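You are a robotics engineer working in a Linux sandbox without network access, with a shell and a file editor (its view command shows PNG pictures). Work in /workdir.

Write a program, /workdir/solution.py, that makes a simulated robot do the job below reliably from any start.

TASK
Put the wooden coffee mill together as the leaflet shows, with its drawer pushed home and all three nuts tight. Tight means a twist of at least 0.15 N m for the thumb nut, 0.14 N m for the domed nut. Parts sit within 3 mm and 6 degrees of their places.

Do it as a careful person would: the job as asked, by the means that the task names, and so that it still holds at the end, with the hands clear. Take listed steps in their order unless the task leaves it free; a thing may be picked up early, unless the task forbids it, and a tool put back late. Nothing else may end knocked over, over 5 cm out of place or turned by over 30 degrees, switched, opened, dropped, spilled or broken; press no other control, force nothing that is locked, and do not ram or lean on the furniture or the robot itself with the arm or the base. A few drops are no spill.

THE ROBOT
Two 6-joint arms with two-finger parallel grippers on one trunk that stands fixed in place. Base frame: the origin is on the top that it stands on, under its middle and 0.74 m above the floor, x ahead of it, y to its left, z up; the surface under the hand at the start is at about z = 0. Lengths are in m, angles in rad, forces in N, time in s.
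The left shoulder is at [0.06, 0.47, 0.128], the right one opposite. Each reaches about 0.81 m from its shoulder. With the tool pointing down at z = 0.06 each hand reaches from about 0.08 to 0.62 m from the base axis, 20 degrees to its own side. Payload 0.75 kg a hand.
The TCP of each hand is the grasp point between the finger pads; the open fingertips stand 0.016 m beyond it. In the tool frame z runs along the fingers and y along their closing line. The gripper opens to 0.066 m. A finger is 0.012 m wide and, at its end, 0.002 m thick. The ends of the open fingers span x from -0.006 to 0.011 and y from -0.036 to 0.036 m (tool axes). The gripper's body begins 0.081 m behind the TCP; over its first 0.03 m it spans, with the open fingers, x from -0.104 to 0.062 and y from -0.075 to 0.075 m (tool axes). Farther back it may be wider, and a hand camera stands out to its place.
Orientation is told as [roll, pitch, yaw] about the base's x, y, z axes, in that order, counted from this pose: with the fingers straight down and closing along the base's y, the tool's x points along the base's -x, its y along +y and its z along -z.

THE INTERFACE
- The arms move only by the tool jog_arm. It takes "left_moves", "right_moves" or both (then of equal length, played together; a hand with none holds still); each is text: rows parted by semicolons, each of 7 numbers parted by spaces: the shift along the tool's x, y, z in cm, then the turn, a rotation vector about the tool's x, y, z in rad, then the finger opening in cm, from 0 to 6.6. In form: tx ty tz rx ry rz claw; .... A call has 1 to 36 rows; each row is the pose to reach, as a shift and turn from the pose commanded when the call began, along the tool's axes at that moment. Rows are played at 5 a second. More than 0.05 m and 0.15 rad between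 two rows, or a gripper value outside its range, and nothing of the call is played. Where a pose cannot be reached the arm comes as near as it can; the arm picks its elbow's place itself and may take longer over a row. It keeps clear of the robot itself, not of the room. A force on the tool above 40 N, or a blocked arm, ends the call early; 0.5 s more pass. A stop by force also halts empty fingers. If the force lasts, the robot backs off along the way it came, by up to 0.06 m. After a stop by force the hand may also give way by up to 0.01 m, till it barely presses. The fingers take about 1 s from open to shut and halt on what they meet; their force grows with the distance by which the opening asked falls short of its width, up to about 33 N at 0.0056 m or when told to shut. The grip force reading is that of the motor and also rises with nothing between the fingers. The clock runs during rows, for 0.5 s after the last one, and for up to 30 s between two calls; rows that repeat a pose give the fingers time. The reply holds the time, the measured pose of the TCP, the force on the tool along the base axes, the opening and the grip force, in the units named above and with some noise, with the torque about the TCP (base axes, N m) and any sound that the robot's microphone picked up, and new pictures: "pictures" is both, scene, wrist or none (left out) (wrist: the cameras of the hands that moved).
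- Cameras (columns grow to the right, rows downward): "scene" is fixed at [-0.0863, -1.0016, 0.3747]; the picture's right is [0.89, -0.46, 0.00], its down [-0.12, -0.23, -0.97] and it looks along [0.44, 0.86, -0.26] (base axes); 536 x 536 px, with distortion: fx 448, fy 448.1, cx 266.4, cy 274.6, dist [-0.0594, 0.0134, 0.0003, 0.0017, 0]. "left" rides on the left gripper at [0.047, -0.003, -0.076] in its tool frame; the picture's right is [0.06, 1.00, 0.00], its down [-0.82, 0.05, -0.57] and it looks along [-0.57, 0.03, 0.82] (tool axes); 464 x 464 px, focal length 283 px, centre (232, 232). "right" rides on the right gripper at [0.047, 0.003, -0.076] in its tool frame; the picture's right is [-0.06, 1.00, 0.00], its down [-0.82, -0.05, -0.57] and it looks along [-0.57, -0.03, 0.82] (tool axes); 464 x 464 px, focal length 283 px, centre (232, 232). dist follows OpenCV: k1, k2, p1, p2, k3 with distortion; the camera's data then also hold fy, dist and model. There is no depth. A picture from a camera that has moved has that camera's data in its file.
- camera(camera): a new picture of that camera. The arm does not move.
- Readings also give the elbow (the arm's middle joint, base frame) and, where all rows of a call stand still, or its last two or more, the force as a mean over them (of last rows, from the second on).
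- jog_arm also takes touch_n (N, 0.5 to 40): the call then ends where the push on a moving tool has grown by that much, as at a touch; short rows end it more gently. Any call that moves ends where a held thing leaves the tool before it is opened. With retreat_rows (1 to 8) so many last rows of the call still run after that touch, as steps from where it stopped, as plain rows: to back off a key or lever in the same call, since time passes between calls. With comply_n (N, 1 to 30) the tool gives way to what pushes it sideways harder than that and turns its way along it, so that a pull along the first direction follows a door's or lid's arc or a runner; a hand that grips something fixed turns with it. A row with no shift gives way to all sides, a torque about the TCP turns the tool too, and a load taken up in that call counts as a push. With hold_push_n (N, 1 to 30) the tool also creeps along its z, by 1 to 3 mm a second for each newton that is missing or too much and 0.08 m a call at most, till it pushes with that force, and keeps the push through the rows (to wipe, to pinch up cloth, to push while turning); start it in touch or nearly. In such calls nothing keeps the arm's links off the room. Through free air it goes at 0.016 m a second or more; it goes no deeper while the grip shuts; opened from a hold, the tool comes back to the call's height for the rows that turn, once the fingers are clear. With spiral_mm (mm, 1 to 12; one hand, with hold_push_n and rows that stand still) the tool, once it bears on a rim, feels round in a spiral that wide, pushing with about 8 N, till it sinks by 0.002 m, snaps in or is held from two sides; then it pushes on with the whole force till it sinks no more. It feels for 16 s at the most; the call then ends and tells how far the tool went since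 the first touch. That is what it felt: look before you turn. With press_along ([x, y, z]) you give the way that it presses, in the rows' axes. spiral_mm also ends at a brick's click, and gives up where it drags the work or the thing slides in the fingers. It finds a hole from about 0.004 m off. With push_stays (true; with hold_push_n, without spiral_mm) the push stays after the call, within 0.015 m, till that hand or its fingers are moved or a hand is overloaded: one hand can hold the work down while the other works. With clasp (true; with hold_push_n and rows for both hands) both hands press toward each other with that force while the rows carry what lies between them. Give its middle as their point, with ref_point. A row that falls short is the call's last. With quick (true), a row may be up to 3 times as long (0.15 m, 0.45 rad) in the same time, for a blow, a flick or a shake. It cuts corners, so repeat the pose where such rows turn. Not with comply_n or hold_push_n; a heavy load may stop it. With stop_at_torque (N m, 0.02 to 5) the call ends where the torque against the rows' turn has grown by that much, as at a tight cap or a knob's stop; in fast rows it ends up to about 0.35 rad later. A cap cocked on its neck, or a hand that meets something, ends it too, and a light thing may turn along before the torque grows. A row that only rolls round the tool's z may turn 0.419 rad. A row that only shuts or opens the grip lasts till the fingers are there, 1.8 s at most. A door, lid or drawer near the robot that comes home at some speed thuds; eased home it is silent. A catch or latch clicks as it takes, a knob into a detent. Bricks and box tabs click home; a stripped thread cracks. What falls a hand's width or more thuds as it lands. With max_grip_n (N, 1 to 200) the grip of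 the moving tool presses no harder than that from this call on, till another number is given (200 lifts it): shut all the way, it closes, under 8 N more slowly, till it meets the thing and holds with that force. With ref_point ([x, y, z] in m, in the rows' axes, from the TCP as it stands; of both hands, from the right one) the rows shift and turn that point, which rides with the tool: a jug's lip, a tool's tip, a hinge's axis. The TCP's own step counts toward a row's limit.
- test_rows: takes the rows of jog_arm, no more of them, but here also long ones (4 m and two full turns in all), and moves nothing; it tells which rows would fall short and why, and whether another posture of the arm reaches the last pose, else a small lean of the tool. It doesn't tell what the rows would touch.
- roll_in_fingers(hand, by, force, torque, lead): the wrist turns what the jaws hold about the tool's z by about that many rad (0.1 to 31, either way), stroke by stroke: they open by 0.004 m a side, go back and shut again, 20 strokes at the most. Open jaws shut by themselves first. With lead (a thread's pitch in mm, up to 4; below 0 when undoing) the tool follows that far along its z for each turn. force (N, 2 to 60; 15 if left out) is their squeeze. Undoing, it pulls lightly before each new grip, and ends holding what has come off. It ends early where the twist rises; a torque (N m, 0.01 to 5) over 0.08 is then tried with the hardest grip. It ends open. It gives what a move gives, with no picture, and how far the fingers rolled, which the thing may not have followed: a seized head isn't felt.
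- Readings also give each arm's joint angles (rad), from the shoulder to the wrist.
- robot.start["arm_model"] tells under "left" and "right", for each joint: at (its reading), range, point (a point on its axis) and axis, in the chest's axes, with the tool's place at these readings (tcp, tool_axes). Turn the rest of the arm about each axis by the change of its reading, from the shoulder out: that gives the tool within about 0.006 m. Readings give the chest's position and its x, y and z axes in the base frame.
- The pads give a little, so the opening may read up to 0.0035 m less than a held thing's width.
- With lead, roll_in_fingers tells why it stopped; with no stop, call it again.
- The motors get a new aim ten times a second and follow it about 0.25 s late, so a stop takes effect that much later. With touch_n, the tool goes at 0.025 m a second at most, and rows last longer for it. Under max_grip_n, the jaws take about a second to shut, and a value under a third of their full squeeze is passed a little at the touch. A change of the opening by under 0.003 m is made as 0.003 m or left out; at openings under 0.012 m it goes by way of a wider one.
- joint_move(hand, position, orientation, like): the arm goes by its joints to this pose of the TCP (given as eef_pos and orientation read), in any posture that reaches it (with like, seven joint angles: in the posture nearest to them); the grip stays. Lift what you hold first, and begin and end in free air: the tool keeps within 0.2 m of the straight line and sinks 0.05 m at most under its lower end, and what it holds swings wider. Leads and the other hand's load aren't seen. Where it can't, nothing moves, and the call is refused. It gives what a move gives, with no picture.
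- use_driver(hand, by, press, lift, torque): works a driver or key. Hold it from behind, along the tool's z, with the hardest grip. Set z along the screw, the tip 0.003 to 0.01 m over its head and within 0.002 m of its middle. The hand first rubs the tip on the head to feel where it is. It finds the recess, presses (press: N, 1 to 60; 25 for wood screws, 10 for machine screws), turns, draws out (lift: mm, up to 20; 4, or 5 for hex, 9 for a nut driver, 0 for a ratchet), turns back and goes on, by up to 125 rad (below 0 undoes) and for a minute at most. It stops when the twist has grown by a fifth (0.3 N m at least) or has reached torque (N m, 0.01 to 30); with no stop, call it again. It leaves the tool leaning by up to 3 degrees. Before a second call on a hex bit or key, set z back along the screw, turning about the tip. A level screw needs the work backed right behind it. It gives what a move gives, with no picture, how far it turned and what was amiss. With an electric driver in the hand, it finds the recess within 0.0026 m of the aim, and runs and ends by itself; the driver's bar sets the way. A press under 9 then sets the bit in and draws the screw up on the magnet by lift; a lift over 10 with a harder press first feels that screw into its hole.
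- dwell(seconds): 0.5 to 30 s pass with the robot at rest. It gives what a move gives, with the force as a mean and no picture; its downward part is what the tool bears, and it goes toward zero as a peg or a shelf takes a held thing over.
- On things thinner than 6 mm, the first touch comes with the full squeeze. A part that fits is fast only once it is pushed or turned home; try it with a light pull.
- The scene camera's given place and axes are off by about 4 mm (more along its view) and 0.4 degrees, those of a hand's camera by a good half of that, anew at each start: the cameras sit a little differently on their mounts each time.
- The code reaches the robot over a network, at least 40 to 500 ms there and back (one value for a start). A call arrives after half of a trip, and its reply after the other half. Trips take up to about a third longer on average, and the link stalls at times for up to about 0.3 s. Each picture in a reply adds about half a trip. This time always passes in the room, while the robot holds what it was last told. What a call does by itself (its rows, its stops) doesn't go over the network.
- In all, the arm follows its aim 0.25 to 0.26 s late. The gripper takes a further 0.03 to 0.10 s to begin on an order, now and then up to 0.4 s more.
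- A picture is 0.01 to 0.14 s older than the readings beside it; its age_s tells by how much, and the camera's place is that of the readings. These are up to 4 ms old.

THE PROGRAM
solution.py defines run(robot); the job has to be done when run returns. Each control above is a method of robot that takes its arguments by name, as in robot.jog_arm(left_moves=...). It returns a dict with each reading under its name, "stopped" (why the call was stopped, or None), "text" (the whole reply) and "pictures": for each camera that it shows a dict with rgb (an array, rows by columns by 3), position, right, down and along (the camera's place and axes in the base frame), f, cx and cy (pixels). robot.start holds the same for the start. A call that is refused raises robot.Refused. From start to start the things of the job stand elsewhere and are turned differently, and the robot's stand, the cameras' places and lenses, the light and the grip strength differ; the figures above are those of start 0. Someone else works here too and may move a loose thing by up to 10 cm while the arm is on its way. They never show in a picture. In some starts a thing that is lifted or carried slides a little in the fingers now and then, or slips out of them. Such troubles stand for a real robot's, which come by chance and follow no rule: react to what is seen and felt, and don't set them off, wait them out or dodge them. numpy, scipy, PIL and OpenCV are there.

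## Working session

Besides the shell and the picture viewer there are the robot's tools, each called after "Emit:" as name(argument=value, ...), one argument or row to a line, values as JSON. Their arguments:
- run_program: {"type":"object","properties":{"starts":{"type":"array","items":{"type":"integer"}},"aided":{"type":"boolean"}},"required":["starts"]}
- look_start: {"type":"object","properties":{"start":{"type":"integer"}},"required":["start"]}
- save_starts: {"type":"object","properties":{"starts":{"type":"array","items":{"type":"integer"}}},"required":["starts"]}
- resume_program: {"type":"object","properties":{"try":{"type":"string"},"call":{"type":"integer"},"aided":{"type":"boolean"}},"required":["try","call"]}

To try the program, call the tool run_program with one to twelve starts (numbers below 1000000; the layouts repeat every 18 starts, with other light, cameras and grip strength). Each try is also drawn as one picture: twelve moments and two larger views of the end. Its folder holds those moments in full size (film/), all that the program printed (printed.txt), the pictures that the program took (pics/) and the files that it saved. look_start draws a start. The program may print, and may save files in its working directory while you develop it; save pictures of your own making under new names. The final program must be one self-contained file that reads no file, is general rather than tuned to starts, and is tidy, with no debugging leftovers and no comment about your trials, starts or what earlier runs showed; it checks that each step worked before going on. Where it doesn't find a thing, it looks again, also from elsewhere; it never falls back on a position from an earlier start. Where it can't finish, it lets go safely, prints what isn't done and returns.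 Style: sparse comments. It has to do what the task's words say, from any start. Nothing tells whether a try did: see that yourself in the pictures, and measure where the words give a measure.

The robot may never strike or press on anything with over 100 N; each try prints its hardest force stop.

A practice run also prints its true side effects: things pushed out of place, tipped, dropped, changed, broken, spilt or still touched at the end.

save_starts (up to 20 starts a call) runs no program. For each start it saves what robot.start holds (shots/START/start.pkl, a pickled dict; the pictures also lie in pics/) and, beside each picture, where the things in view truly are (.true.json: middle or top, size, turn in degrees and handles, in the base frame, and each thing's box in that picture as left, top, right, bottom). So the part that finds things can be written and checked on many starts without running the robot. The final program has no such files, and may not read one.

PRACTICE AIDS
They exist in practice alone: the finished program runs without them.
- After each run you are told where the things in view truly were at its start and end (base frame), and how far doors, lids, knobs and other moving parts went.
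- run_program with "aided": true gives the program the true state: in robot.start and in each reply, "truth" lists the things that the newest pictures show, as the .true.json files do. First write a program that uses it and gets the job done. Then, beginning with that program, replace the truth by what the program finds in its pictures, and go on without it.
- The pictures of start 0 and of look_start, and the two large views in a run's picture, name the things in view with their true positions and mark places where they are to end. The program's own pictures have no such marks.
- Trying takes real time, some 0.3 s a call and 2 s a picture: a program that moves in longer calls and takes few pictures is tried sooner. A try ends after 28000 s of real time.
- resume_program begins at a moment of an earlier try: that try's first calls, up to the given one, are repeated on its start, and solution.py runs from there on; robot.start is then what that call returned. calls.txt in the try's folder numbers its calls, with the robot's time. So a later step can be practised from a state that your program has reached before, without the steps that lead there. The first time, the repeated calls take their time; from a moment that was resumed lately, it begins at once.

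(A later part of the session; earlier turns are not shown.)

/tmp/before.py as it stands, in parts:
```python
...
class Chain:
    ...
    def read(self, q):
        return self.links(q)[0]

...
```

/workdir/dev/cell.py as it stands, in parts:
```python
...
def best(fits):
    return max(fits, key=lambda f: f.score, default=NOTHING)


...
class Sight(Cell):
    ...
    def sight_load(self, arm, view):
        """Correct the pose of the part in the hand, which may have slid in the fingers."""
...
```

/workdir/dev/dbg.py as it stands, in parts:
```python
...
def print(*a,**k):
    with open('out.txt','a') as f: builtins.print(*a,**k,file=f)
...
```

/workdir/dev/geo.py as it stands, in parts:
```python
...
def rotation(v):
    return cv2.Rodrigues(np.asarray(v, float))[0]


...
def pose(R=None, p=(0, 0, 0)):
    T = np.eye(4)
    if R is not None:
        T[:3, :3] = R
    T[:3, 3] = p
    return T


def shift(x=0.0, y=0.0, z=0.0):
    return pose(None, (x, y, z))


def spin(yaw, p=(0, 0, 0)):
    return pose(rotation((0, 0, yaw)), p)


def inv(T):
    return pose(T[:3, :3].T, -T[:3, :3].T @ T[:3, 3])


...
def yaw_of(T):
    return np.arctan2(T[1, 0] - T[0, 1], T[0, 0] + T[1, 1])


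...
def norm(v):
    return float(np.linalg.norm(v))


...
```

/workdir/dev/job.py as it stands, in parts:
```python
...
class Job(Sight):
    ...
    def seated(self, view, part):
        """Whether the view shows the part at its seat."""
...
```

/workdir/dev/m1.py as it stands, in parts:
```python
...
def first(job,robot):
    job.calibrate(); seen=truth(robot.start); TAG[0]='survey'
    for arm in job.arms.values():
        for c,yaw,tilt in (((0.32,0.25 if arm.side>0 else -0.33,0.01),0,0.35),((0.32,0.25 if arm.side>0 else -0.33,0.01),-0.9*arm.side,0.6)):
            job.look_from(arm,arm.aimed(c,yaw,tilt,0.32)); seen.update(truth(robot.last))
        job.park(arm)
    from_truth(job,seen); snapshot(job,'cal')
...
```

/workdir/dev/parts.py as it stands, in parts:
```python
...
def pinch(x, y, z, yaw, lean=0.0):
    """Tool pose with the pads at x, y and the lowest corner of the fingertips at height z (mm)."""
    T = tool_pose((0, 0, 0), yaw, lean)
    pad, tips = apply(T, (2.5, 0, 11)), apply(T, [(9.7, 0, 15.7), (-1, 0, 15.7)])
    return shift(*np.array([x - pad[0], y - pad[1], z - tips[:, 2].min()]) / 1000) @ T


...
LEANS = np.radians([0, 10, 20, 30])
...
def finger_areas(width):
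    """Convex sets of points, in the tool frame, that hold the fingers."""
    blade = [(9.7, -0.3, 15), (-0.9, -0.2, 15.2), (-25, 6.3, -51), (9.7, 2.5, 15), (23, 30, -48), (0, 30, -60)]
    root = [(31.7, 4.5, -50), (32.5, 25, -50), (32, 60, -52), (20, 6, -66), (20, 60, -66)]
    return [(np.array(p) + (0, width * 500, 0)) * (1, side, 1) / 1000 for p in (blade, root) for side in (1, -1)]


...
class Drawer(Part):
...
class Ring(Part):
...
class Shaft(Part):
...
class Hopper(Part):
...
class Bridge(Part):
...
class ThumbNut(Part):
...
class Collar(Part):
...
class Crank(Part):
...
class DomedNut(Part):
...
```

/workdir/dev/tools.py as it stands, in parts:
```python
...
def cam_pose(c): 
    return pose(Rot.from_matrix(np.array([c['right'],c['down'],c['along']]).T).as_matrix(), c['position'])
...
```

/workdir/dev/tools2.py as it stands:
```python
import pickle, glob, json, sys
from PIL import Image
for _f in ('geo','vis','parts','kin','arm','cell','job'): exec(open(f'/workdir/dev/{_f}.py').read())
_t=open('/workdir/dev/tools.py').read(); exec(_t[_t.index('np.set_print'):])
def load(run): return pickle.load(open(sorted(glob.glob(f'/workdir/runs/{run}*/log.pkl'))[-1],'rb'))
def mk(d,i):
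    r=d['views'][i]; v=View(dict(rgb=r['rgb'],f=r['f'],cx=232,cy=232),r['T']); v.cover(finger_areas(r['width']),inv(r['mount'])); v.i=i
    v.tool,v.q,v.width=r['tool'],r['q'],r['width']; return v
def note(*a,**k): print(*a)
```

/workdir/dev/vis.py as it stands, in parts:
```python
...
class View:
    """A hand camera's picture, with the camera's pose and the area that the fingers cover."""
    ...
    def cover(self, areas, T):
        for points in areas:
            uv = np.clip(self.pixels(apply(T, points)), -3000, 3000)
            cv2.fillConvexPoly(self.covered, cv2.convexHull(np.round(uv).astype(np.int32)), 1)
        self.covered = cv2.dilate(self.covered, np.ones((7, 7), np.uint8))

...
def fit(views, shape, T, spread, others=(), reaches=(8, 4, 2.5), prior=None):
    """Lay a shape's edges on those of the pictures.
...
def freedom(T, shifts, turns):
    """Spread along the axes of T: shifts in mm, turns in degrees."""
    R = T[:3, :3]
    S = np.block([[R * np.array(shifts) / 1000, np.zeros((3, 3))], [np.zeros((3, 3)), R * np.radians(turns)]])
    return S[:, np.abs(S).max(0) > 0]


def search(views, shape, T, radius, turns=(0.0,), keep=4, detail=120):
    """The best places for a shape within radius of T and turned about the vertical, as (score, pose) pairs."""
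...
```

View /workdir/runs/064_start277/film.png

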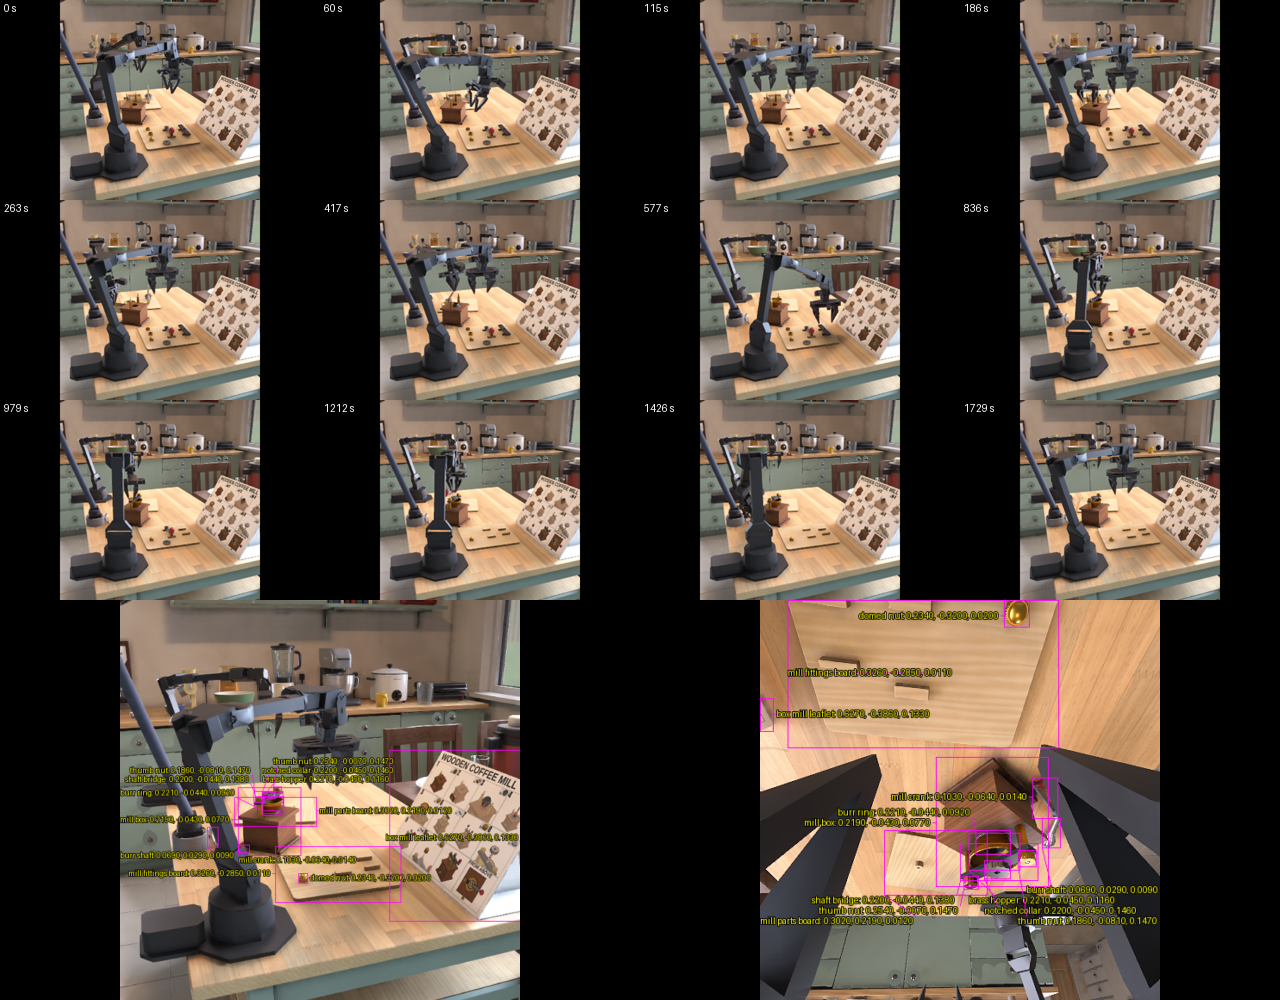

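```bash
cd /workdir && cat > dev/k4.py <<'E'
import json,glob,re,sys
run,lo,hi=sys.argv[1],int(sys.argv[2]),int(sys.argv[3])
d=glob.glob(f'/workdir/runs/{run}*')[0]
calls=dict((int(l.split()[0]),l.strip()) for l in open(d+'/calls.txt'))
fs=sorted(glob.glob(d+'/pics/*.json'),key=lambda f:int(re.findall(r'(\d+)_\w+\.json',f)[0]))
for f in fs:
    n,c=re.findall(r'(\d+)_(\w+)\.json',f)[0]; j=json.load(open(f))
    if lo<=int(n)<=hi and 'position' in j: print(n,c,[round(x,3) for x in j['position']],[round(x,2) for x in j['along']])
E
python3 dev/k4.py 064_start277 130 340; ls runs/064_start275/film
```

```text
132 left [0.213, 0.361, 0.152] [0.72, -0.08, -0.69]
134 left [0.213, 0.362, 0.136] [0.72, -0.08, -0.69]
144 left [0.212, 0.36, 0.143] [0.72, -0.08, -0.69]
148 right [0.302, -0.363, 0.316] [-0.12, 0.69, -0.71]
149 left [0.077, 0.117, 0.126] [0.57, -0.44, -0.69]
155 right [0.302, -0.363, 0.316] [-0.12, 0.69, -0.71]
160 left [0.092, 0.091, 0.159] [0.59, -0.44, -0.68]
167 left [0.093, 0.091, 0.146] [0.67, -0.51, -0.53]
170 left [0.356, 0.347, 0.161] [0.6, -0.36, -0.71]
172 left [0.354, 0.348, 0.143] [0.6, -0.35, -0.71]
181 left [0.352, 0.35, 0.149] [0.6, -0.34, -0.72]
183 left [0.209, 0.071, 0.273] [0.09, -0.7, -0.71]
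185 left [0.217, 0.019, 0.224] [0.09, -0.7, -0.71]
201 left [0.221, 0.021, 0.216] [0.08, -0.7, -0.71]
203 left [0.33, 0.253, 0.203] [0.59, -0.38, -0.71]
205 left [0.33, 0.256, 0.186] [0.57, -0.41, -0.71]
213 left [0.331, 0.257, 0.194] [0.55, -0.41, -0.73]
215 left [0.192, 0.067, 0.286] [0.22, -0.66, -0.72]
217 left [0.201, 0.011, 0.268] [0.27, -0.64, -0.71]
238 left [0.198, 0.016, 0.239] [0.31, -0.65, -0.7]
240 left [0.191, 0.053, 0.266] [0.18, -0.53, -0.83]
242 left [0.287, 0.037, 0.264] [-0.36, -0.43, -0.83]
245 left [0.125, -0.02, 0.264] [0.55, -0.13, -0.82]
247 left [0.169, 0.213, 0.159] [0.46, -0.54, -0.7]
251 left [0.15, 0.161, 0.309] [0.23, -0.68, -0.7]
253 left [0.177, 0.28, 0.183] [0.31, -0.47, -0.83]
256 left [0.285, 0.293, 0.184] [-0.23, -0.51, -0.83]
258 left [0.129, 0.183, 0.185] [0.56, 0.02, -0.83]
261 left [0.155, 0.198, 0.168] [0.3, -0.51, -0.81]
263 left [0.156, 0.2, 0.148] [0.3, -0.51, -0.81]
270 left [0.157, 0.202, 0.154] [0.3, -0.51, -0.81]
272 left [0.232, 0.053, 0.317] [-0.24, -0.54, -0.81]
275 left [0.212, 0.027, 0.239] [-0.25, -0.55, -0.8]
285 left [0.215, 0.028, 0.241] [-0.26, -0.56, -0.79]
289 right [0.423, -0.338, 0.154] [0.02, 0.55, -0.84]
291 right [0.419, -0.338, 0.137] [0.01, 0.55, -0.84]
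300 right [0.417, -0.336, 0.141] [0.0, 0.54, -0.84]
302 right [0.183, -0.112, 0.293] [0.36, 0.38, -0.85]
305 right [0.206, -0.085, 0.293] [0.37, 0.41, -0.83]
325 right [0.206, -0.083, 0.247] [0.36, 0.4, -0.84]
327 right [0.238, -0.245, 0.148] [0.28, 0.45, -0.85]
329 right [0.233, -0.247, 0.128] [0.28, 0.45, -0.85]
337 right [0.234, -0.247, 0.134] [0.28, 0.44, -0.86]
339 right [0.183, -0.114, 0.268] [0.35, 0.39, -0.85]
00_0s.png
01_44s.png
02_92s.png
03_156s.png
04_222s.png
05_315s.png
06_446s.png
07_613s.png
08_806s.png
09_998s.png
10_1167s.png
11_1348s.png
```

```bash
cd /workdir && cat > dev/k5.py <<'E'
from PIL import Image, ImageDraw
import numpy as np, sys, glob
d=glob.glob(f'/workdir/runs/{sys.argv[1]}*')[0]; ims=[]
for n in sys.argv[2:]:
    f=glob.glob(f'{d}/pics/{int(n):03d}_[lr]*.png')[0]
    im=Image.open(f).convert('RGB').rotate(180); ImageDraw.Draw(im).text((4,4),n,fill=(0,255,0)); ims.append(np.array(im))
c=3 if len(ims)>4 else 2
while len(ims)%c: ims.append(ims[0]*0)
Image.fromarray(np.vstack([np.hstack(ims[i:i+c]) for i in range(0,len(ims),c)])).save('/workdir/v/a.png')
E
python3 dev/k5.py 064_start277 203 205 213 215 217 238 240 242 245; sed -n 200,250p runs/064_start277/calls.txt | tr '\n' ';'
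```

```text
200 455.7 s jog_arm;201 456.2 s camera;202 458.7 s jog_arm;203 459.1 s camera;204 462.8 s jog_arm;205 463.1 s camera;206 468.7 s jog_arm;207 469.0 s camera;208 475.6 s jog_arm;209 476.0 s camera;210 477.8 s jog_arm;211 479.1 s jog_arm;212 481.7 s jog_arm;213 482.2 s camera;214 485.8 s jog_arm;215 486.2 s camera;216 489.7 s jog_arm;217 490.1 s camera;218 495.6 s jog_arm;219 496.0 s camera;220 516.5 s jog_arm;221 516.9 s camera;222 519.3 s jog_arm;223 519.8 s camera;224 523.2 s jog_arm;225 526.0 s jog_arm;226 528.4 s jog_arm;227 529.7 s jog_arm;228 531.3 s jog_arm;229 533.4 s jog_arm;230 533.8 s camera;231 539.1 s jog_arm;232 539.6 s camera;233 544.8 s jog_arm;234 545.2 s camera;235 550.5 s jog_arm;236 552.8 s jog_arm;237 555.0 s jog_arm;238 557.1 s jog_arm;239 559.3 s jog_arm;240 561.4 s jog_arm;241 562.8 s jog_arm;242 565.0 s jog_arm;243 566.9 s jog_arm;244 567.3 s camera;245 573.4 s jog_arm;246 576.5 s jog_arm;247 576.9 s camera;248 579.6 s jog_arm;249 580.0 s camera;250 583.6 s jog_arm;
```

View /workdir/v/a.png

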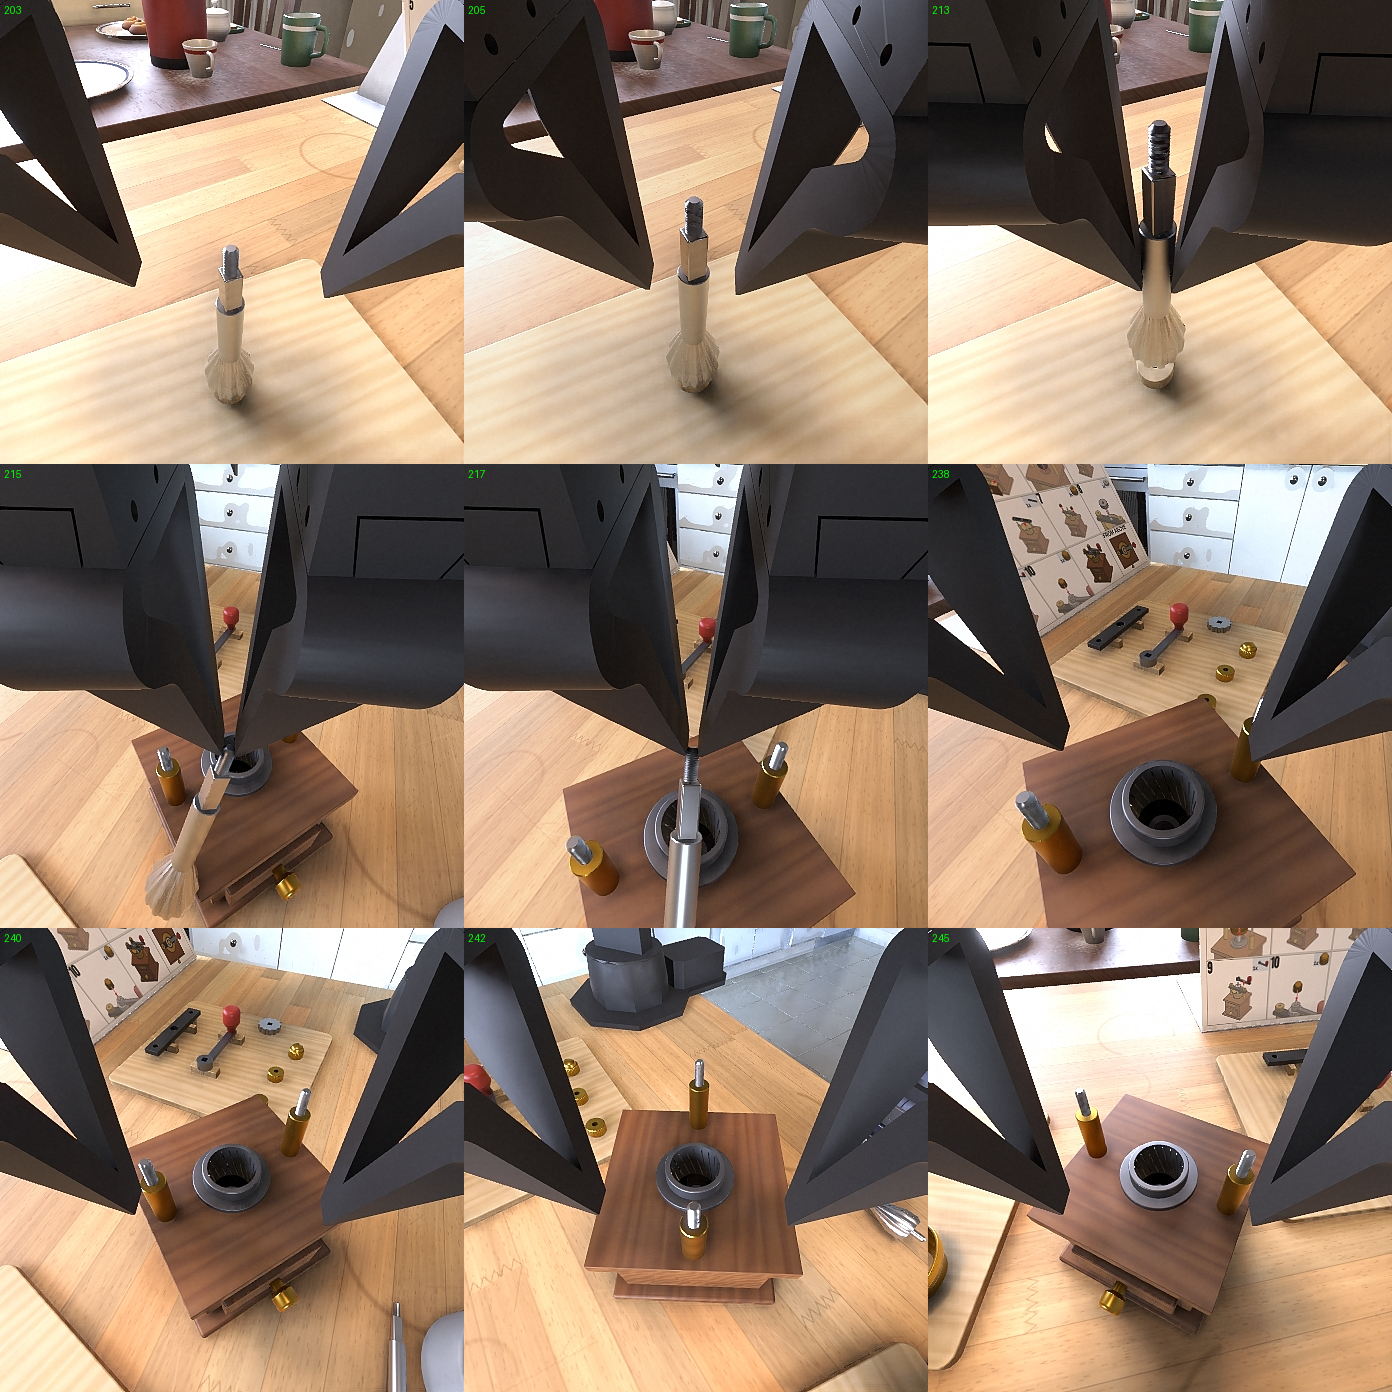

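```bash
cd /workdir && cat dev/arm.py | sed -n 1,260p
```

```text
FRICTION = np.array([0.003, 0.007, 0.006, 0.003, 0.0045, 0.003])
LOAD_FRICTION = np.array([0, 0.0017, 0, 0, 0, 0])
SAG = np.array([0, 0.0032, 0.0021, 0, 0, 0])
RUN_UP = np.array([0.012, 0.012, 0.012, 0.02, 0.015, 0.02])
EASE = (1, 0.78, 0.58, 0.41, 0.27, 0.16, 0.07, 0)
STRETCH = 0.597


class Trouble(Exception):
    """A step went wrong and may be tried again."""


class Arm:
    """One hand: moves in true coordinates, makes up for joint friction and takes pictures."""

    def __init__(self, robot, name):
        self.robot, self.name = robot, name
        self.side = 1 if name == 'left' else -1
        self.chain = Chain(robot.start['arm_model'][name], np.array(robot.start['chest position']))
        camera = robot.start['pictures'][name]
        axes = Rot.from_matrix(np.array([camera['right'], camera['down'], camera['along']]).T).as_matrix()
        self.given_mount = inv(read_pose(robot.start, name)) @ pose(axes, camera['position'])
        self.opening = OPEN
        self.note(robot.start)
        self.forget()
        self.load, self.grasped = None, None

    @property
    def mount(self):
        return moved(self.given_mount, self.chain.errors[18:])

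    @property
    def T(self):
        return self.chain.true(self.q)

    def note(self, reply):
        self.reply = reply
        joints = np.array(reply[self.name + '_joint angles'])[Chain.USED]
        self.q = self.chain.solve(read_pose(reply, self.name), joints, self.chain.read)[0]
        self.width = reply[self.name + '_grip_width']

    def lag(self, q, heading):
        """How far the command has to lie beyond q for joints that arrive with this heading."""
        load = self.chain.gravity(q)
        return heading * (FRICTION + LOAD_FRICTION * np.abs(load)) - SAG * load

    def play(self, aims, **options):
        """Send joint aims as rows; tells whether all were played."""
        origin = inv(self.chain.read(self.aim))
        steps = [origin @ self.chain.read(aim) for aim in aims]
        rows = [' '.join('%.4f' % v for v in np.r_[D[:3, 3] * 100, rotvec(D[:3, :3]), self.opening * 100])
                for D in steps]
        return self.jog(rows, aims[-1], **options)

    def jog(self, rows, aim, **options):
        self.note(self.robot.jog_arm(**{self.name + '_moves': '; '.join(rows)}, **options))
        self.aim = aim
        slipped = self.load and ('left the tool' in self.reply['text'] or self.width < 0.0003)
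        if not (slipped or self.reply['stopped'] or 'out of reach' in self.reply['text']):
            return True
        self.forget()
        if slipped:
            (part, grip), self.load = self.load, None
            part.T = self.T @ grip
            raise Trouble('the %s slipped out of the fingers' % part.name)
        return False

    def forget(self):
        self.heading, self.goal = np.zeros(6), self.q
        self.aim = self.q + self.lag(self.q, self.heading)

    def reach(self, goal, near=None):
        """Joint angles that put the tool at goal with the arm neither stretched nor folded up, or None."""
        wrist = apply(goal, (0, 0, -0.2)) - self.chain.shoulder
        if norm(wrist) > STRETCH + 0.03 or self.cramped(goal):
            return None
        if near is None:
            bearing = np.arctan2(wrist[1], wrist[0])
            twist = wrap(bearing - yaw_of(goal @ pose(DOWN)))
            near = np.array([-self.side * bearing, 0.2, 1.4, 0, 1.55, -self.side * twist])
        q, ok = self.chain.solve(goal, near, margin=0.06)
        return q if ok and self.stretch(q) < STRETCH else None

    def cramped(self, goal):
        """Whether the hand at goal comes too near the arm's own foot."""
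        points = apply(goal, HAND) - self.chain.shoulder
        return np.linalg.norm(np.maximum(points, (-1, -1, 0)), axis=1).min() < 0.1

    def stretch(self, q):
        return norm(self.chain.links(q)[2][4] - self.chain.shoulder)

    def line(self, goal, step=0.03, start=None):
        """Joint angles along the straight line to goal."""
        q = self.q if start is None else start
        T = self.chain.true(q)
        d = difference(goal, T)
        n = int(np.ceil(max(norm(d[:3]) / step, norm(d[3:]) / min(0.11, 8 * step), 1e-6)))
        path = [q]
        for k in range(1, n + 1):
            q, ok = self.chain.solve(moved(T, d * k / n), q, margin=0.03)
            if not ok:
                raise Trouble('the %s hand cannot reach there' % self.name)
            path.append(q)
        return path

    def sweep(self, a, b, step=0.03):
        """Joint angles evenly between a and b, near enough for one row each."""
        poses = [self.chain.read(q) for q in np.linspace(a, b, 7)]
        d = np.array([difference(A, B) for A, B in zip(poses, poses[1:])])
        rows = 6 * max(np.linalg.norm(d[:, :3], axis=1).max() / step, np.linalg.norm(d[:, 3:], axis=1).max() / 0.11)
        return list(np.linspace(a, b, int(rows) + 2))

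    def follow(self, path, learn=1.0, hold=1, **options):
        """Go along joint angles. In free air, learn takes up that share of what is missed at the end."""
        aims, travel = [], np.zeros(6)
        for a, b in zip(path, path[1:]):
            self.heading = np.clip(self.heading + (b - a) / 0.001, -1, 1)
            travel = np.where((b - a) * travel >= 0, travel, 0) + b - a
            aims.append(b + self.lag(b, self.heading))
        aims = self.sweep(self.aim, aims[0], 0.045)[1:-1] + aims + aims[-1:] * hold
        while aims:
            count = 36 if len(aims) <= 36 else 30
            if not self.play(aims[:count], **options):
                raise Trouble('the %s hand was stopped: %s' % (self.name, self.reply['stopped'] or 'out of reach'))
            aims = aims[count:]
        self.goal = path[-1]
        self.aim = self.aim + learn * (np.abs(travel) > 0.004) * np.clip(self.q - self.goal, -0.01, 0.01)

    def move(self, goal, step=0.03, **options):
        self.follow(self.line(goal, step), **options)

    def go_on(self, goal, step=0.001, learn=0.0, **options):
        """Slowly on to goal from where the last move was meant to end."""
        self.follow(self.line(goal, step, self.goal), learn, **options)

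    def settle(self, goal, tolerance=0.0004, height=0.002, back=(0, 0, 0.008)):
        """Come in on goal slowly and with every joint running, as a joint at rest sticks."""
        q = self.line(goal)[-1]
        run_up = self.line(shift(*back) @ goal, start=q)[-1] - q
        J = self.chain.jacobian(q, goal[:3, 3])[:3]
        for j in np.nonzero(np.abs(run_up) < RUN_UP)[0]:
            sign = np.sign(run_up[j]) if abs(run_up[j]) > 0.004 else -1 if J[:2, j] @ (J @ run_up)[:2] > 0 else 1
            run_up[j] = sign * RUN_UP[j]
        for slack in (1, 1, 1.25, 1.5, 1.75, 2, 2.5, 3):
            self.follow(self.sweep(self.q, q + run_up, 0.015) + [q + run_up * s for s in EASE], learn=0.7)
            miss = difference(self.T, goal)
            blocked = slack > 1 and norm(miss[:3]) > 0.008
            if blocked or norm(miss[:2]) < slack * tolerance and abs(miss[2]) < slack * height:
                break
        note('settled', slack, (miss * 1000).round(1)[:3])
        return miss

    def relax(self, share=0.5):
        """Take back the push of a command that lies beyond what the tool touches."""
        self.goal = self.q
        self.play([self.q + self.lag(self.q, share * self.heading)] * 2)

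    def roll(self, angle, step=0.4, **options):
        """Turn the last joint alone; tells whether it went all the way."""
        for part in np.diff(np.linspace(0, angle, int(abs(angle) / step / 34) + 2)):
            shares = np.linspace(0, 1, int(abs(part) / step) + 2)[1:]
            rows = ['0 0 0 0 0 %.4f %.4f' % (s * part, self.opening * 100) for s in [*shares, 1]]
            if not self.jog(rows, self.aim + np.eye(6)[5] * part, **options):
                return False
        return True

    def grip(self, opening):
        self.opening = opening
        if not self.play([self.aim] * 2):
            self.play([self.aim] * 2)

    def look(self):
        reply = self.robot.camera(camera=self.name)
        if self.name + '_eef_pos' in reply:
            self.note(reply)
        view = View(reply['pictures'][self.name], self.T @ self.mount)
        view.q, view.width, view.tool = self.q, self.width, self.T
        view.cover(finger_areas(self.width), inv(self.mount))
        return view

    def aimed(self, target, yaw, tilt, distance):
        """The tool pose from which the camera looks at target, tilt away from straight down."""
        T = tool_pose((0, 0, 0), yaw, tilt - CAMERA_TILT)
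        camera = T @ self.mount
        return shift(*(np.array(target) - distance * camera[:3, 2] - camera[:3, 3])) @ T

    def bearing(self, p):
        return np.arctan2(*(np.array(p[:2]) - self.chain.shoulder[:2])[::-1])


class Calibration:
    """Finds both arms' errors from sightings of things that stand upright at a known height."""

    def __init__(self, arms):
        self.arms, self.sightings, self.marks, self.fingers = arms, [], [], {}
        self.covariance = np.eye(len(Chain.SIGMA) * len(arms))

    def new_mark(self, T):
        self.marks.append(T)
        return len(self.marks) - 1

    def camera_jacobian(self, arm, q, point):
        """How the errors, in sigmas, move what the camera sees at point."""
        J = arm.chain.jacobian(q, point)
        tool = arm.chain.true(q)
        blocks = [J, J * arm.chain.gravity(q)]
        for R, pivot in ((np.eye(3), arm.chain.shoulder), (tool[:3, :3], (tool @ arm.mount)[:3, 3])):
            blocks.append(np.block([[R, np.cross(R.T, point - pivot).T], [np.zeros((3, 3)), R]]))
        return np.hstack(blocks) * Chain.SIGMA

    def doubt(self, arm, q, point):
        n, k = len(Chain.SIGMA), self.arms.index(arm)
        J = self.camera_jacobian(arm, q, point)
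        return J @ self.covariance[k * n:k * n + n, k * n:k * n + n] @ J.T

    def add(self, arm, view, found, mark):
        floor = np.diag(np.r_[[0.0003] * 3, [0.002] * 3] ** 2)
        weight = np.linalg.cholesky(np.linalg.inv(4 * found.covariance + floor)).T
        self.sightings.append((arm, view.q, inv(view.T) @ found.T, weight, mark))

    def solve(self):
        n = len(Chain.SIGMA)
        first = n * len(self.arms)
        size = first + 3 * len(self.marks)
        scale = np.maximum(Chain.SIGMA, 1e-9)
        for _ in range(4):
            H = np.diag(np.r_[np.ones(first), np.ones(size - first) * 1e-2])
            g = np.r_[np.concatenate([arm.chain.errors / scale for arm in self.arms]), np.zeros(size - first)]
            for k, arm in enumerate(self.arms):
                if arm.name in self.fingers:
                    offset, weight = self.fingers[arm.name]
                    J, part = weight * Chain.SIGMA[18:], slice(k * n + 18, k * n + n)
                    H[part, part] += J.T @ J
                    g[part] += J.T @ weight @ (arm.chain.errors[18:] - offset)
            self.misfit = []
            for arm, q, seen, weight, mark in self.sightings:
                T, k = arm.chain.true(q) @ arm.mount @ seen, self.arms.index(arm)
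                r = weight @ difference(T, self.marks[mark])
                J = np.zeros((6, size))
                J[:, k * n:k * n + n] = weight @ self.camera_jacobian(arm, q, T[:3, 3])
                J[:, first + 3 * mark:first + 3 * mark + 3] = -weight[:, [0, 1, 5]]
                self.misfit.append(norm(r))
                trust = 1 if _ < 2 else 1 / (1 + (norm(r) / 5) ** 2)
                H += trust * J.T @ J
                g += trust * J.T @ r
            step = -np.linalg.solve(H, g)
            for k, arm in enumerate(self.arms):
                arm.chain.errors = arm.chain.errors + step[k * n:k * n + n] * Chain.SIGMA
            for m, (x, y, turn) in enumerate(step[first:].reshape(-1, 3)):
                self.marks[m] = moved(self.marks[m], np.array([x, y, 0, 0, 0, turn]))
        self.covariance = np.linalg.inv(H)[:first, :first]
```

```bash
cd /workdir && cat > dev/k6.py <<'E'
import glob,re,collections,numpy as np
L=collections.defaultdict(list); S=collections.defaultdict(list)
for f in sorted(glob.glob('/workdir/runs/0[3-6]*/out.txt')):
    run=f.split('/')[-2]
    if int(run[:3])<36: continue
    part='drawer'
    for l in open(f):
        m=re.search(r'\] (?:refind) ([a-z ]+?) -?\d',l)
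        if m: part=m.group(1); first=True
        m=re.search(r'\] load (\S+)/(\S+) (\d+)',l)
        if m: L[part].append((max(float(m.group(1)),float(m.group(2))),int(m.group(3)),run,l[:8]))
        m=re.search(r'\] seated ([a-z ]+?) (\d\.\d\d) (\d+)',l)
        if m: S[m.group(1)].append((float(m.group(2)),int(m.group(3)),run,l[:8]))
for name,D in(('load',L),('seated',S)):
    for p,v in D.items():
        v.sort(); a=np.array([x[0] for x in v]); print(name,p,len(v),np.percentile(a,[0,2,5,10,25,50,90]).round(2),'count',np.percentile([x[1] for x in v],[0,10,50]),[(x[0],x[2][:3]+x[2][9:],x[3].split(']')[0][1:]) for x in v[:4]])
E
python3 dev/k6.py
```

```text
load drawer 97 [0.52 0.53 0.54 0.59 0.61 0.64 0.67] count [373.  388.6 403. ] [(0.52, '03737', '98'), (0.52, '03837', '139'), (0.53, '043109', '96'), (0.53, '044126', '94')]
load burr ring 137 [0.5  0.51 0.53 0.56 0.65 0.7  0.79] count [277.  389.6 399. ] [(0.5, '03837', '279'), (0.51, '03837', '281'), (0.51, '03837', '235'), (0.51, '046138', '200')]
load burr shaft 124 [0.45 0.58 0.6  0.63 0.66 0.69 0.74] count [198.  230.  245.5] [(0.45, '046139', '277'), (0.56, '046137', '381'), (0.58, '046136', '255'), (0.59, '03937', '294')]
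load hopper 125 [0.6  0.62 0.64 0.67 0.7  0.75 0.82] count [551.  580.2 610. ] [(0.6, '03737', '196'), (0.61, '043113', '199'), (0.62, '044126', '201'), (0.62, '043113', '197')]
load bridge 115 [0.73 0.76 0.78 0.8  0.84 0.86 0.9 ] count [263. 269. 274.] [(0.73, '045133', '320'), (0.75, '045133', '318'), (0.76, '045135', '316'), (0.76, '042105', '209')]
load thumb nut 264 [0.62 0.67 0.68 0.7  0.73 0.77 0.82] count [ 31. 113. 119.] [(0.62, '045135', '445'), (0.64, '045135', '729'), (0.65, '045135', '790'), (0.66, '045128', '440')]
load collar 109 [0.65 0.66 0.68 0.71 0.75 0.79 0.84] count [187. 191. 197.] [(0.65, '045135', '964'), (0.65, '046136', '1017'), (0.66, '045135', '898'), (0.68, '041101', '770')]
load crank 113 [0.69 0.73 0.77 0.78 0.81 0.84 0.87] count [121.  225.2 236. ] [(0.69, '046136', '1131'), (0.7, '044121', '547'), (0.73, '045135', '998'), (0.74, '045135', '1000')]
load domed nut 107 [0.53 0.66 0.68 0.7  0.73 0.76 0.81] count [113. 119. 126.] [(0.53, '045135', '1060'), (0.55, '045135', '1029'), (0.66, '045135', '1098'), (0.67, '045135', '1096')]
seated burr ring 40 [0.64 0.64 0.67 0.7  0.72 0.76 0.8 ] count [373.  376.9 395.5] [(0.64, '03837', '296'), (0.64, '043113', '147'), (0.67, '046138', '217'), (0.68, '044120', '143')]
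seated burr shaft 38 [0.6  0.61 0.62 0.65 0.67 0.7  0.75] count [168.  182.4 196.5] [(0.6, '03937', '315'), (0.61, '03737', '180'), (0.62, '044126', '185'), (0.64, '046139', '326')]
seated hopper 37 [0.57 0.61 0.63 0.65 0.69 0.75 0.79] count [565.  593.2 625. ] [(0.57, '043113', '212'), (0.63, '03937', '409'), (0.63, '044126', '217'), (0.64, '03737', '209')]
seated bridge 37 [0.63 0.67 0.69 0.72 0.78 0.81 0.84] count [239.  248.6 259. ] [(0.63, '042105', '228'), (0.68, '045133', '339'), (0.69, '042106', '250'), (0.71, '044130', '252')]
seated thumb nut 73 [0.7  0.71 0.72 0.74 0.77 0.79 0.84] count [146.  149.2 155. ] [(0.7, '045135', '857'), (0.7, '045135', '426'), (0.72, '042105', '412'), (0.72, '042105', '331')]
seated collar 34 [0.67 0.68 0.7  0.72 0.76 0.8  0.83] count [194. 198. 206.] [(0.67, '045135', '983'), (0.69, '042105', '445'), (0.71, '044130', '469'), (0.72, '042106', '477')]
seated crank 40 [0.29 0.37 0.45 0.52 0.65 0.77 0.86] count [184.  204.  215.5] [(0.29, '042107', '588'), (0.39, '042102', '528'), (0.45, '042104', '501'), (0.51, '042107', '588')]
seated domed nut 34 [0.65 0.66 0.69 0.72 0.73 0.76 0.8 ] count [175.  177.3 185. ] [(0.65, '042106', '648'), (0.66, '046136', '1330'), (0.7, '045135', '1185'), (0.72, '043116', '617')]
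```

```bash
cd /workdir && export OMP_NUM_THREADS=1 && cat > dev/k7.py <<'E'
exec(open('/workdir/dev/tools2.py').read())
import collections
steps=[Drawer(), Ring(), Shaft(), Hopper(), Bridge(), ThumbNut(-0.05), ThumbNut(0.05), Collar(), Crank(), DomedNut()]
def seat_fit(view,part,B,others,dz=0):
    T = B @ shift(z=dz) @ part.seat
    spread = freedom(T, (0.7, 0.7, 2.5), (1, 1 + 20 * part.droop, 4 if part.period else 0))
    found = best(fit([view], part.shape, T @ pose(rotation((0, droop, 0)), (0, 0, 0.03 * droop)), spread, others, (8, 6, 4, 2.5)) for droop in {0, part.droop, 1.3 * part.droop})
    return found.score, part.seated(inv(T) @ found.T)
N=collections.defaultdict(list); Hh=collections.defaultdict(list)
for f in sorted(glob.glob('/workdir/runs/04[2-6]*/log.pkl')):
    d=pickle.load(open(f,'rb')); order=[]
    for i,items,VT,tag in d['shown']:
        if tag not in('seated','box') : continue
        v=mk(d,i); v.T=VT
        B=[T for n,T in items if n=='Box']
        if not B or d['views'][i]['load']: continue
        B=B[0]; near=[(n,T) for n,T in items if norm((inv(B)@T)[:2,3])<0.06 and (T[2,3]>0.05 or n in('Box','Drawer'))]
        sh=[(globals()[n].shape,T) for n,T in near]
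        k=len({(n,round((inv(B)@T)[0,3]*20)) for n,T in near})-1
        if tag=='seated':
            p=steps[k-1] if 0<k<=10 else None
            if p is not None and type(p).__name__==items[0][0] and not p.period>2:
                Bp=B@spin(yaw_of(inv(B)@items[0][1])) if p.period and not isinstance(p,Bridge) else B
                for dz in(0.008,-0.008): Hh[p.name].append(seat_fit(v,p,Bp,sh[1:],dz))
        if 1<=k<10 and (tag=='seated' or norm(VT[:3,3]-B[:3,3])>0.3): N[steps[k].name].append(seat_fit(v,steps[k],B,sh))
for name,D in(('absent',N),('off by 8',Hh)):
    for p,v in D.items():
        a=np.array(v); ok=a[a[:,1]>0,0]
        print(name,p,len(a),np.percentile(a[:,0],[50,90,98,100]).round(2),'posed ok',len(ok),np.sort(ok)[-4:].round(2))
E
time python3 dev/k7.py
```

```text
absent burr shaft 39 [0.25 0.33 0.37 0.39] posed ok 39 [0.34 0.36 0.36 0.39]
absent hopper 34 [0.19 0.22 0.24 0.24] posed ok 34 [0.22 0.23 0.24 0.24]
absent bridge 34 [0.23 0.27 0.3  0.34] posed ok 34 [0.27 0.28 0.29 0.34]
absent thumb nut 69 [0.26 0.35 0.48 0.58] posed ok 66 [0.39 0.46 0.49 0.58]
absent collar 33 [0.24 0.29 0.31 0.31] posed ok 33 [0.29 0.31 0.31 0.31]
absent crank 30 [0.22 0.29 0.32 0.36] posed ok 28 [0.28 0.29 0.29 0.36]
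absent domed nut 43 [0.24 0.38 0.45 0.47] posed ok 40 [0.39 0.4  0.44 0.47]
absent burr ring 1 [0.25 0.25 0.25 0.25] posed ok 0 []
off by 8 burr ring 68 [0.4  0.78 0.8  0.81] posed ok 26 [0.42 0.42 0.43 0.44]
off by 8 burr shaft 66 [0.45 0.52 0.53 0.55] posed ok 66 [0.53 0.53 0.54 0.55]
off by 8 hopper 66 [0.34 0.42 0.69 0.76] posed ok 54 [0.41 0.42 0.42 0.42]
off by 8 thumb nut 128 [0.75 0.82 0.84 0.85] posed ok 40 [0.37 0.37 0.38 0.39]
off by 8 collar 60 [0.37 0.8  0.85 0.88] posed ok 40 [0.39 0.39 0.4  0.43]
off by 8 domed nut 60 [0.45 0.74 0.76 0.81] posed ok 38 [0.63 0.64 0.68 0.69]
real	1m43.685s
user	1m11.945s
sys	0m23.853s
```

```bash
cd /workdir && export OMP_NUM_THREADS=1 && grep -h "seated crank" runs/04[3-6]*/out.txt runs/062*/out.txt | awk '{print $4}' | sort | tr '\n' ' '; cat > dev/k8.py <<'E'
exec(open('/workdir/dev/tools2.py').read())
d=load('044_start122'); mount=[v for v in d['views'] if v['n']=='left'][-1]['mount']
def view(n,w):
    j=json.load(open(f'/workdir/runs/064_start277/pics/{n}_left.json')); T=cam_pose(j)
    v=View(dict(rgb=np.array(Image.open(f'/workdir/runs/064_start277/pics/{n}_left.png').convert('RGB')),f=j.get('f',283),cx=232,cy=232),T)
    v.cover(finger_areas(w),inv(mount)); v.tool=T@inv(mount); return v
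def note(*a,**k): print(*a)
class A: pass
class S(Sight):
    def __init__(s): pass
sh=Shaft(); v=view(213,0.010); res=[]
for lean in LEANS:
    a=A(); g=inv(pinch(0,0,68,0,lean)); a.load=(sh,g); a.grasped=[g]
    res.append((S().sight_load(a,v),a.load[1]))
g=max(res,key=lambda r:r[0])[1]
for n in(215,217):
    a=A(); a.load=(sh,g); a.grasped=[g]; S().sight_load(a,view(n,0.004))
E
python3 dev/k8.py; python3 - <<'E'
import pickle,glob,collections,numpy as np
W=collections.defaultdict(list)
for f in sorted(glob.glob('/workdir/runs/04[2-6]*/log.pkl')):
    d=pickle.load(open(f,'rb')); first=None
    for v in d['views']:
        if v['n']=='right' and not v['load'] and first and first[0]=='Drawer': continue
        if not v['load']: first=None; continue
        if first is None: first=(v['load'][0],v['width'])
        W[v['load'][0]].append((v['width'],v['width']-first[1]))
for k,v in W.items():
    a=np.array(v)*1000; print(k,len(a),np.percentile(a[:,0],[0,5,50,100]).round(1),np.percentile(a[:,1],[0,2,50,100]).round(1))
E
```

```text
0.58 0.59 0.60 0.68 0.70 0.72 0.72 0.75 0.76 0.76 0.78 0.79 0.80 0.81 0.83 0.83 0.83 0.83 0.84 0.85 0.86 0.86 0.86 0.87 0.88 load 0.37/0.51 210 [  1.8   0.2   0.1 -10.6  19.2  28.5] [ 11.6   1.4  -0.1 -24.5 174.9 -38.9]
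load 0.48/0.53 202 [ -1.1   1.2  -0.6 -11.2  -3.7  22. ] [ -1.2   1.4  -0.1 -30.4   1.4 -44.2]
load 0.39/0.48 211 [ -3.1  -0.6   1.3   1.6 -36.4 -15.1] [ -3.7   2.1   1.3 -47.9 -58.3 -55.6]
load 0.31/0.45 222 [ -1.1  -1.2   0.4   8.4 -21.2 -13.4] [  1.1   2.1   3.5 -13.1   7.1  39.3]
load 0.30/0.35 152 [  0.2   0.2  -0.3  -2.3  14.6 -21.3] [  -9.3   -0.     8.4    5.6 -123.2   -7.2]
load 0.23/0.38 154 [ 0.6  0.6 -0.3 -3.8 11.3 -2.6] [  4.4   1.4   5.5 -20.9  16.4   5.4]
Drawer 77 [3.  3.  3.2 3.2] [0. 0. 0. 0.]
Ring 108 [38.9 39.  39.2 39.6] [0. 0. 0. 0.]
Shaft 106 [10.1 10.1 10.3 26.4] [-0.1  0.   0.   0. ]
Hopper 111 [1.6 1.8 2.  3.1] [-0.2 -0.2  0.   0. ]
Bridge 102 [20.9 20.9 21.  21.2] [0. 0. 0. 0.]
ThumbNut 222 [20.4 20.4 20.6 21. ] [-0.3  0.   0.   0. ]
Collar 97 [33.3 33.4 33.6 34.2] [0. 0. 0. 0.]
Crank 101 [10.6 20.5 20.6 24.5] [0. 0. 0. 0.]
DomedNut 95 [20.5 20.5 20.6 21. ] [0. 0. 0. 0.]
```

```bash
cd /workdir && python3 dev/k4.py 064_start277 590 700; python3 - <<'E'
from PIL import Image
a=Image.open('/workdir/runs/064_start275/film.png'); print(a.size); a.crop((0,600,1280,1000)).save('/workdir/v/a.png')
E
```

```text
590 right [0.101, -0.176, 0.177] [0.1, 0.51, -0.86]
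592 right [-0.054, -0.143, 0.131] [0.83, 0.3, -0.48]
594 right [0.102, -0.162, 0.214] [0.09, 0.37, -0.92]
597 right [0.069, -0.176, 0.096] [0.73, 0.58, -0.37]
599 right [0.076, -0.17, 0.079] [0.74, 0.57, -0.36]
607 right [0.083, -0.163, 0.089] [0.75, 0.55, -0.36]
618 right [0.143, -0.248, 0.307] [0.27, 0.62, -0.74]
620 right [0.098, -0.189, 0.196] [0.1, 0.52, -0.85]
622 right [0.01, -0.12, 0.189] [0.53, 0.16, -0.83]
624 right [0.11, -0.101, 0.232] [0.05, 0.09, -0.99]
627 right [0.069, -0.175, 0.096] [0.72, 0.58, -0.39]
629 right [0.075, -0.172, 0.08] [0.74, 0.56, -0.38]
638 right [0.082, -0.163, 0.09] [0.75, 0.55, -0.38]
650 right [0.143, -0.247, 0.308] [0.28, 0.61, -0.74]
652 right [0.097, -0.188, 0.195] [0.09, 0.52, -0.85]
654 right [0.01, -0.12, 0.19] [0.53, 0.17, -0.83]
656 right [0.109, -0.102, 0.231] [0.05, 0.1, -0.99]
659 right [0.068, -0.177, 0.095] [0.72, 0.58, -0.37]
661 right [0.074, -0.171, 0.079] [0.74, 0.57, -0.37]
669 right [0.081, -0.164, 0.089] [0.74, 0.56, -0.37]
682 right [0.143, -0.248, 0.307] [0.27, 0.62, -0.74]
684 right [0.096, -0.189, 0.195] [0.09, 0.52, -0.85]
686 right [0.009, -0.117, 0.189] [0.53, 0.16, -0.83]
688 right [0.109, -0.102, 0.232] [0.04, 0.09, -0.99]
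691 right [0.066, -0.176, 0.094] [0.72, 0.59, -0.37]
693 right [0.073, -0.17, 0.079] [0.74, 0.57, -0.36]
700 right [0.081, -0.163, 0.089] [0.74, 0.56, -0.37]
(1280, 1000)
```

View /workdir/v/a.png

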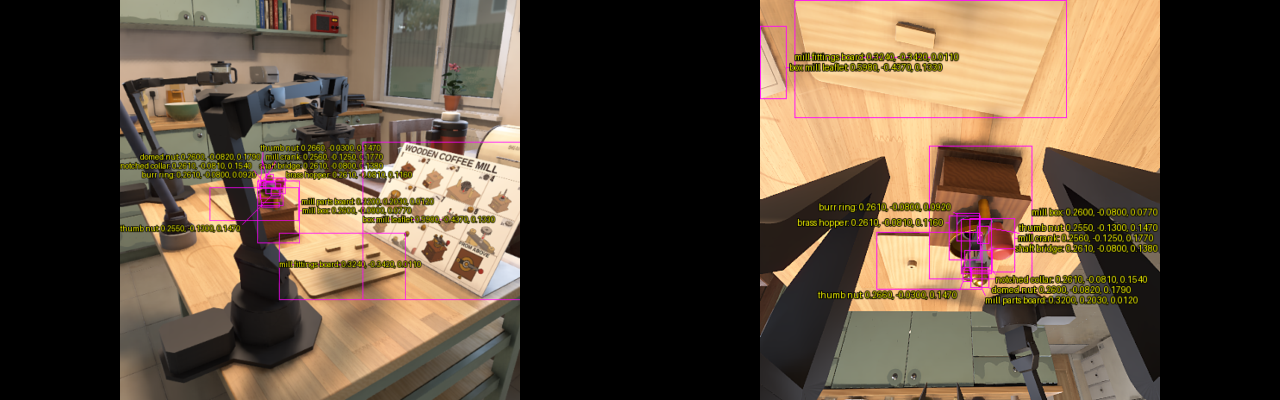

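```bash
cd /workdir && python3 dev/k4.py 064_start275 100 2000 | grep left | tail -12; python3 dev/k5.py 064_start277 590 597 599 607
```

```text
179 left [0.349, 0.24, 0.194] [0.4, -0.71, -0.57]
181 left [0.344, 0.24, 0.174] [0.43, -0.69, -0.58]
190 left [0.343, 0.243, 0.179] [0.42, -0.68, -0.59]
192 left [0.2, 0.051, 0.279] [0.38, -0.73, -0.57]
194 left [0.228, -0.015, 0.253] [0.38, -0.71, -0.6]
217 left [0.229, -0.012, 0.221] [0.38, -0.73, -0.57]
220 left [0.26, 0.214, 0.146] [0.3, -0.77, -0.56]
222 left [0.258, 0.216, 0.128] [0.3, -0.77, -0.56]
230 left [0.255, 0.218, 0.133] [0.29, -0.76, -0.57]
233 left [0.193, 0.067, 0.299] [0.5, -0.66, -0.56]
235 left [0.249, 0.007, 0.222] [0.49, -0.67, -0.56]
251 left [0.252, 0.01, 0.221] [0.51, -0.67, -0.55]
```

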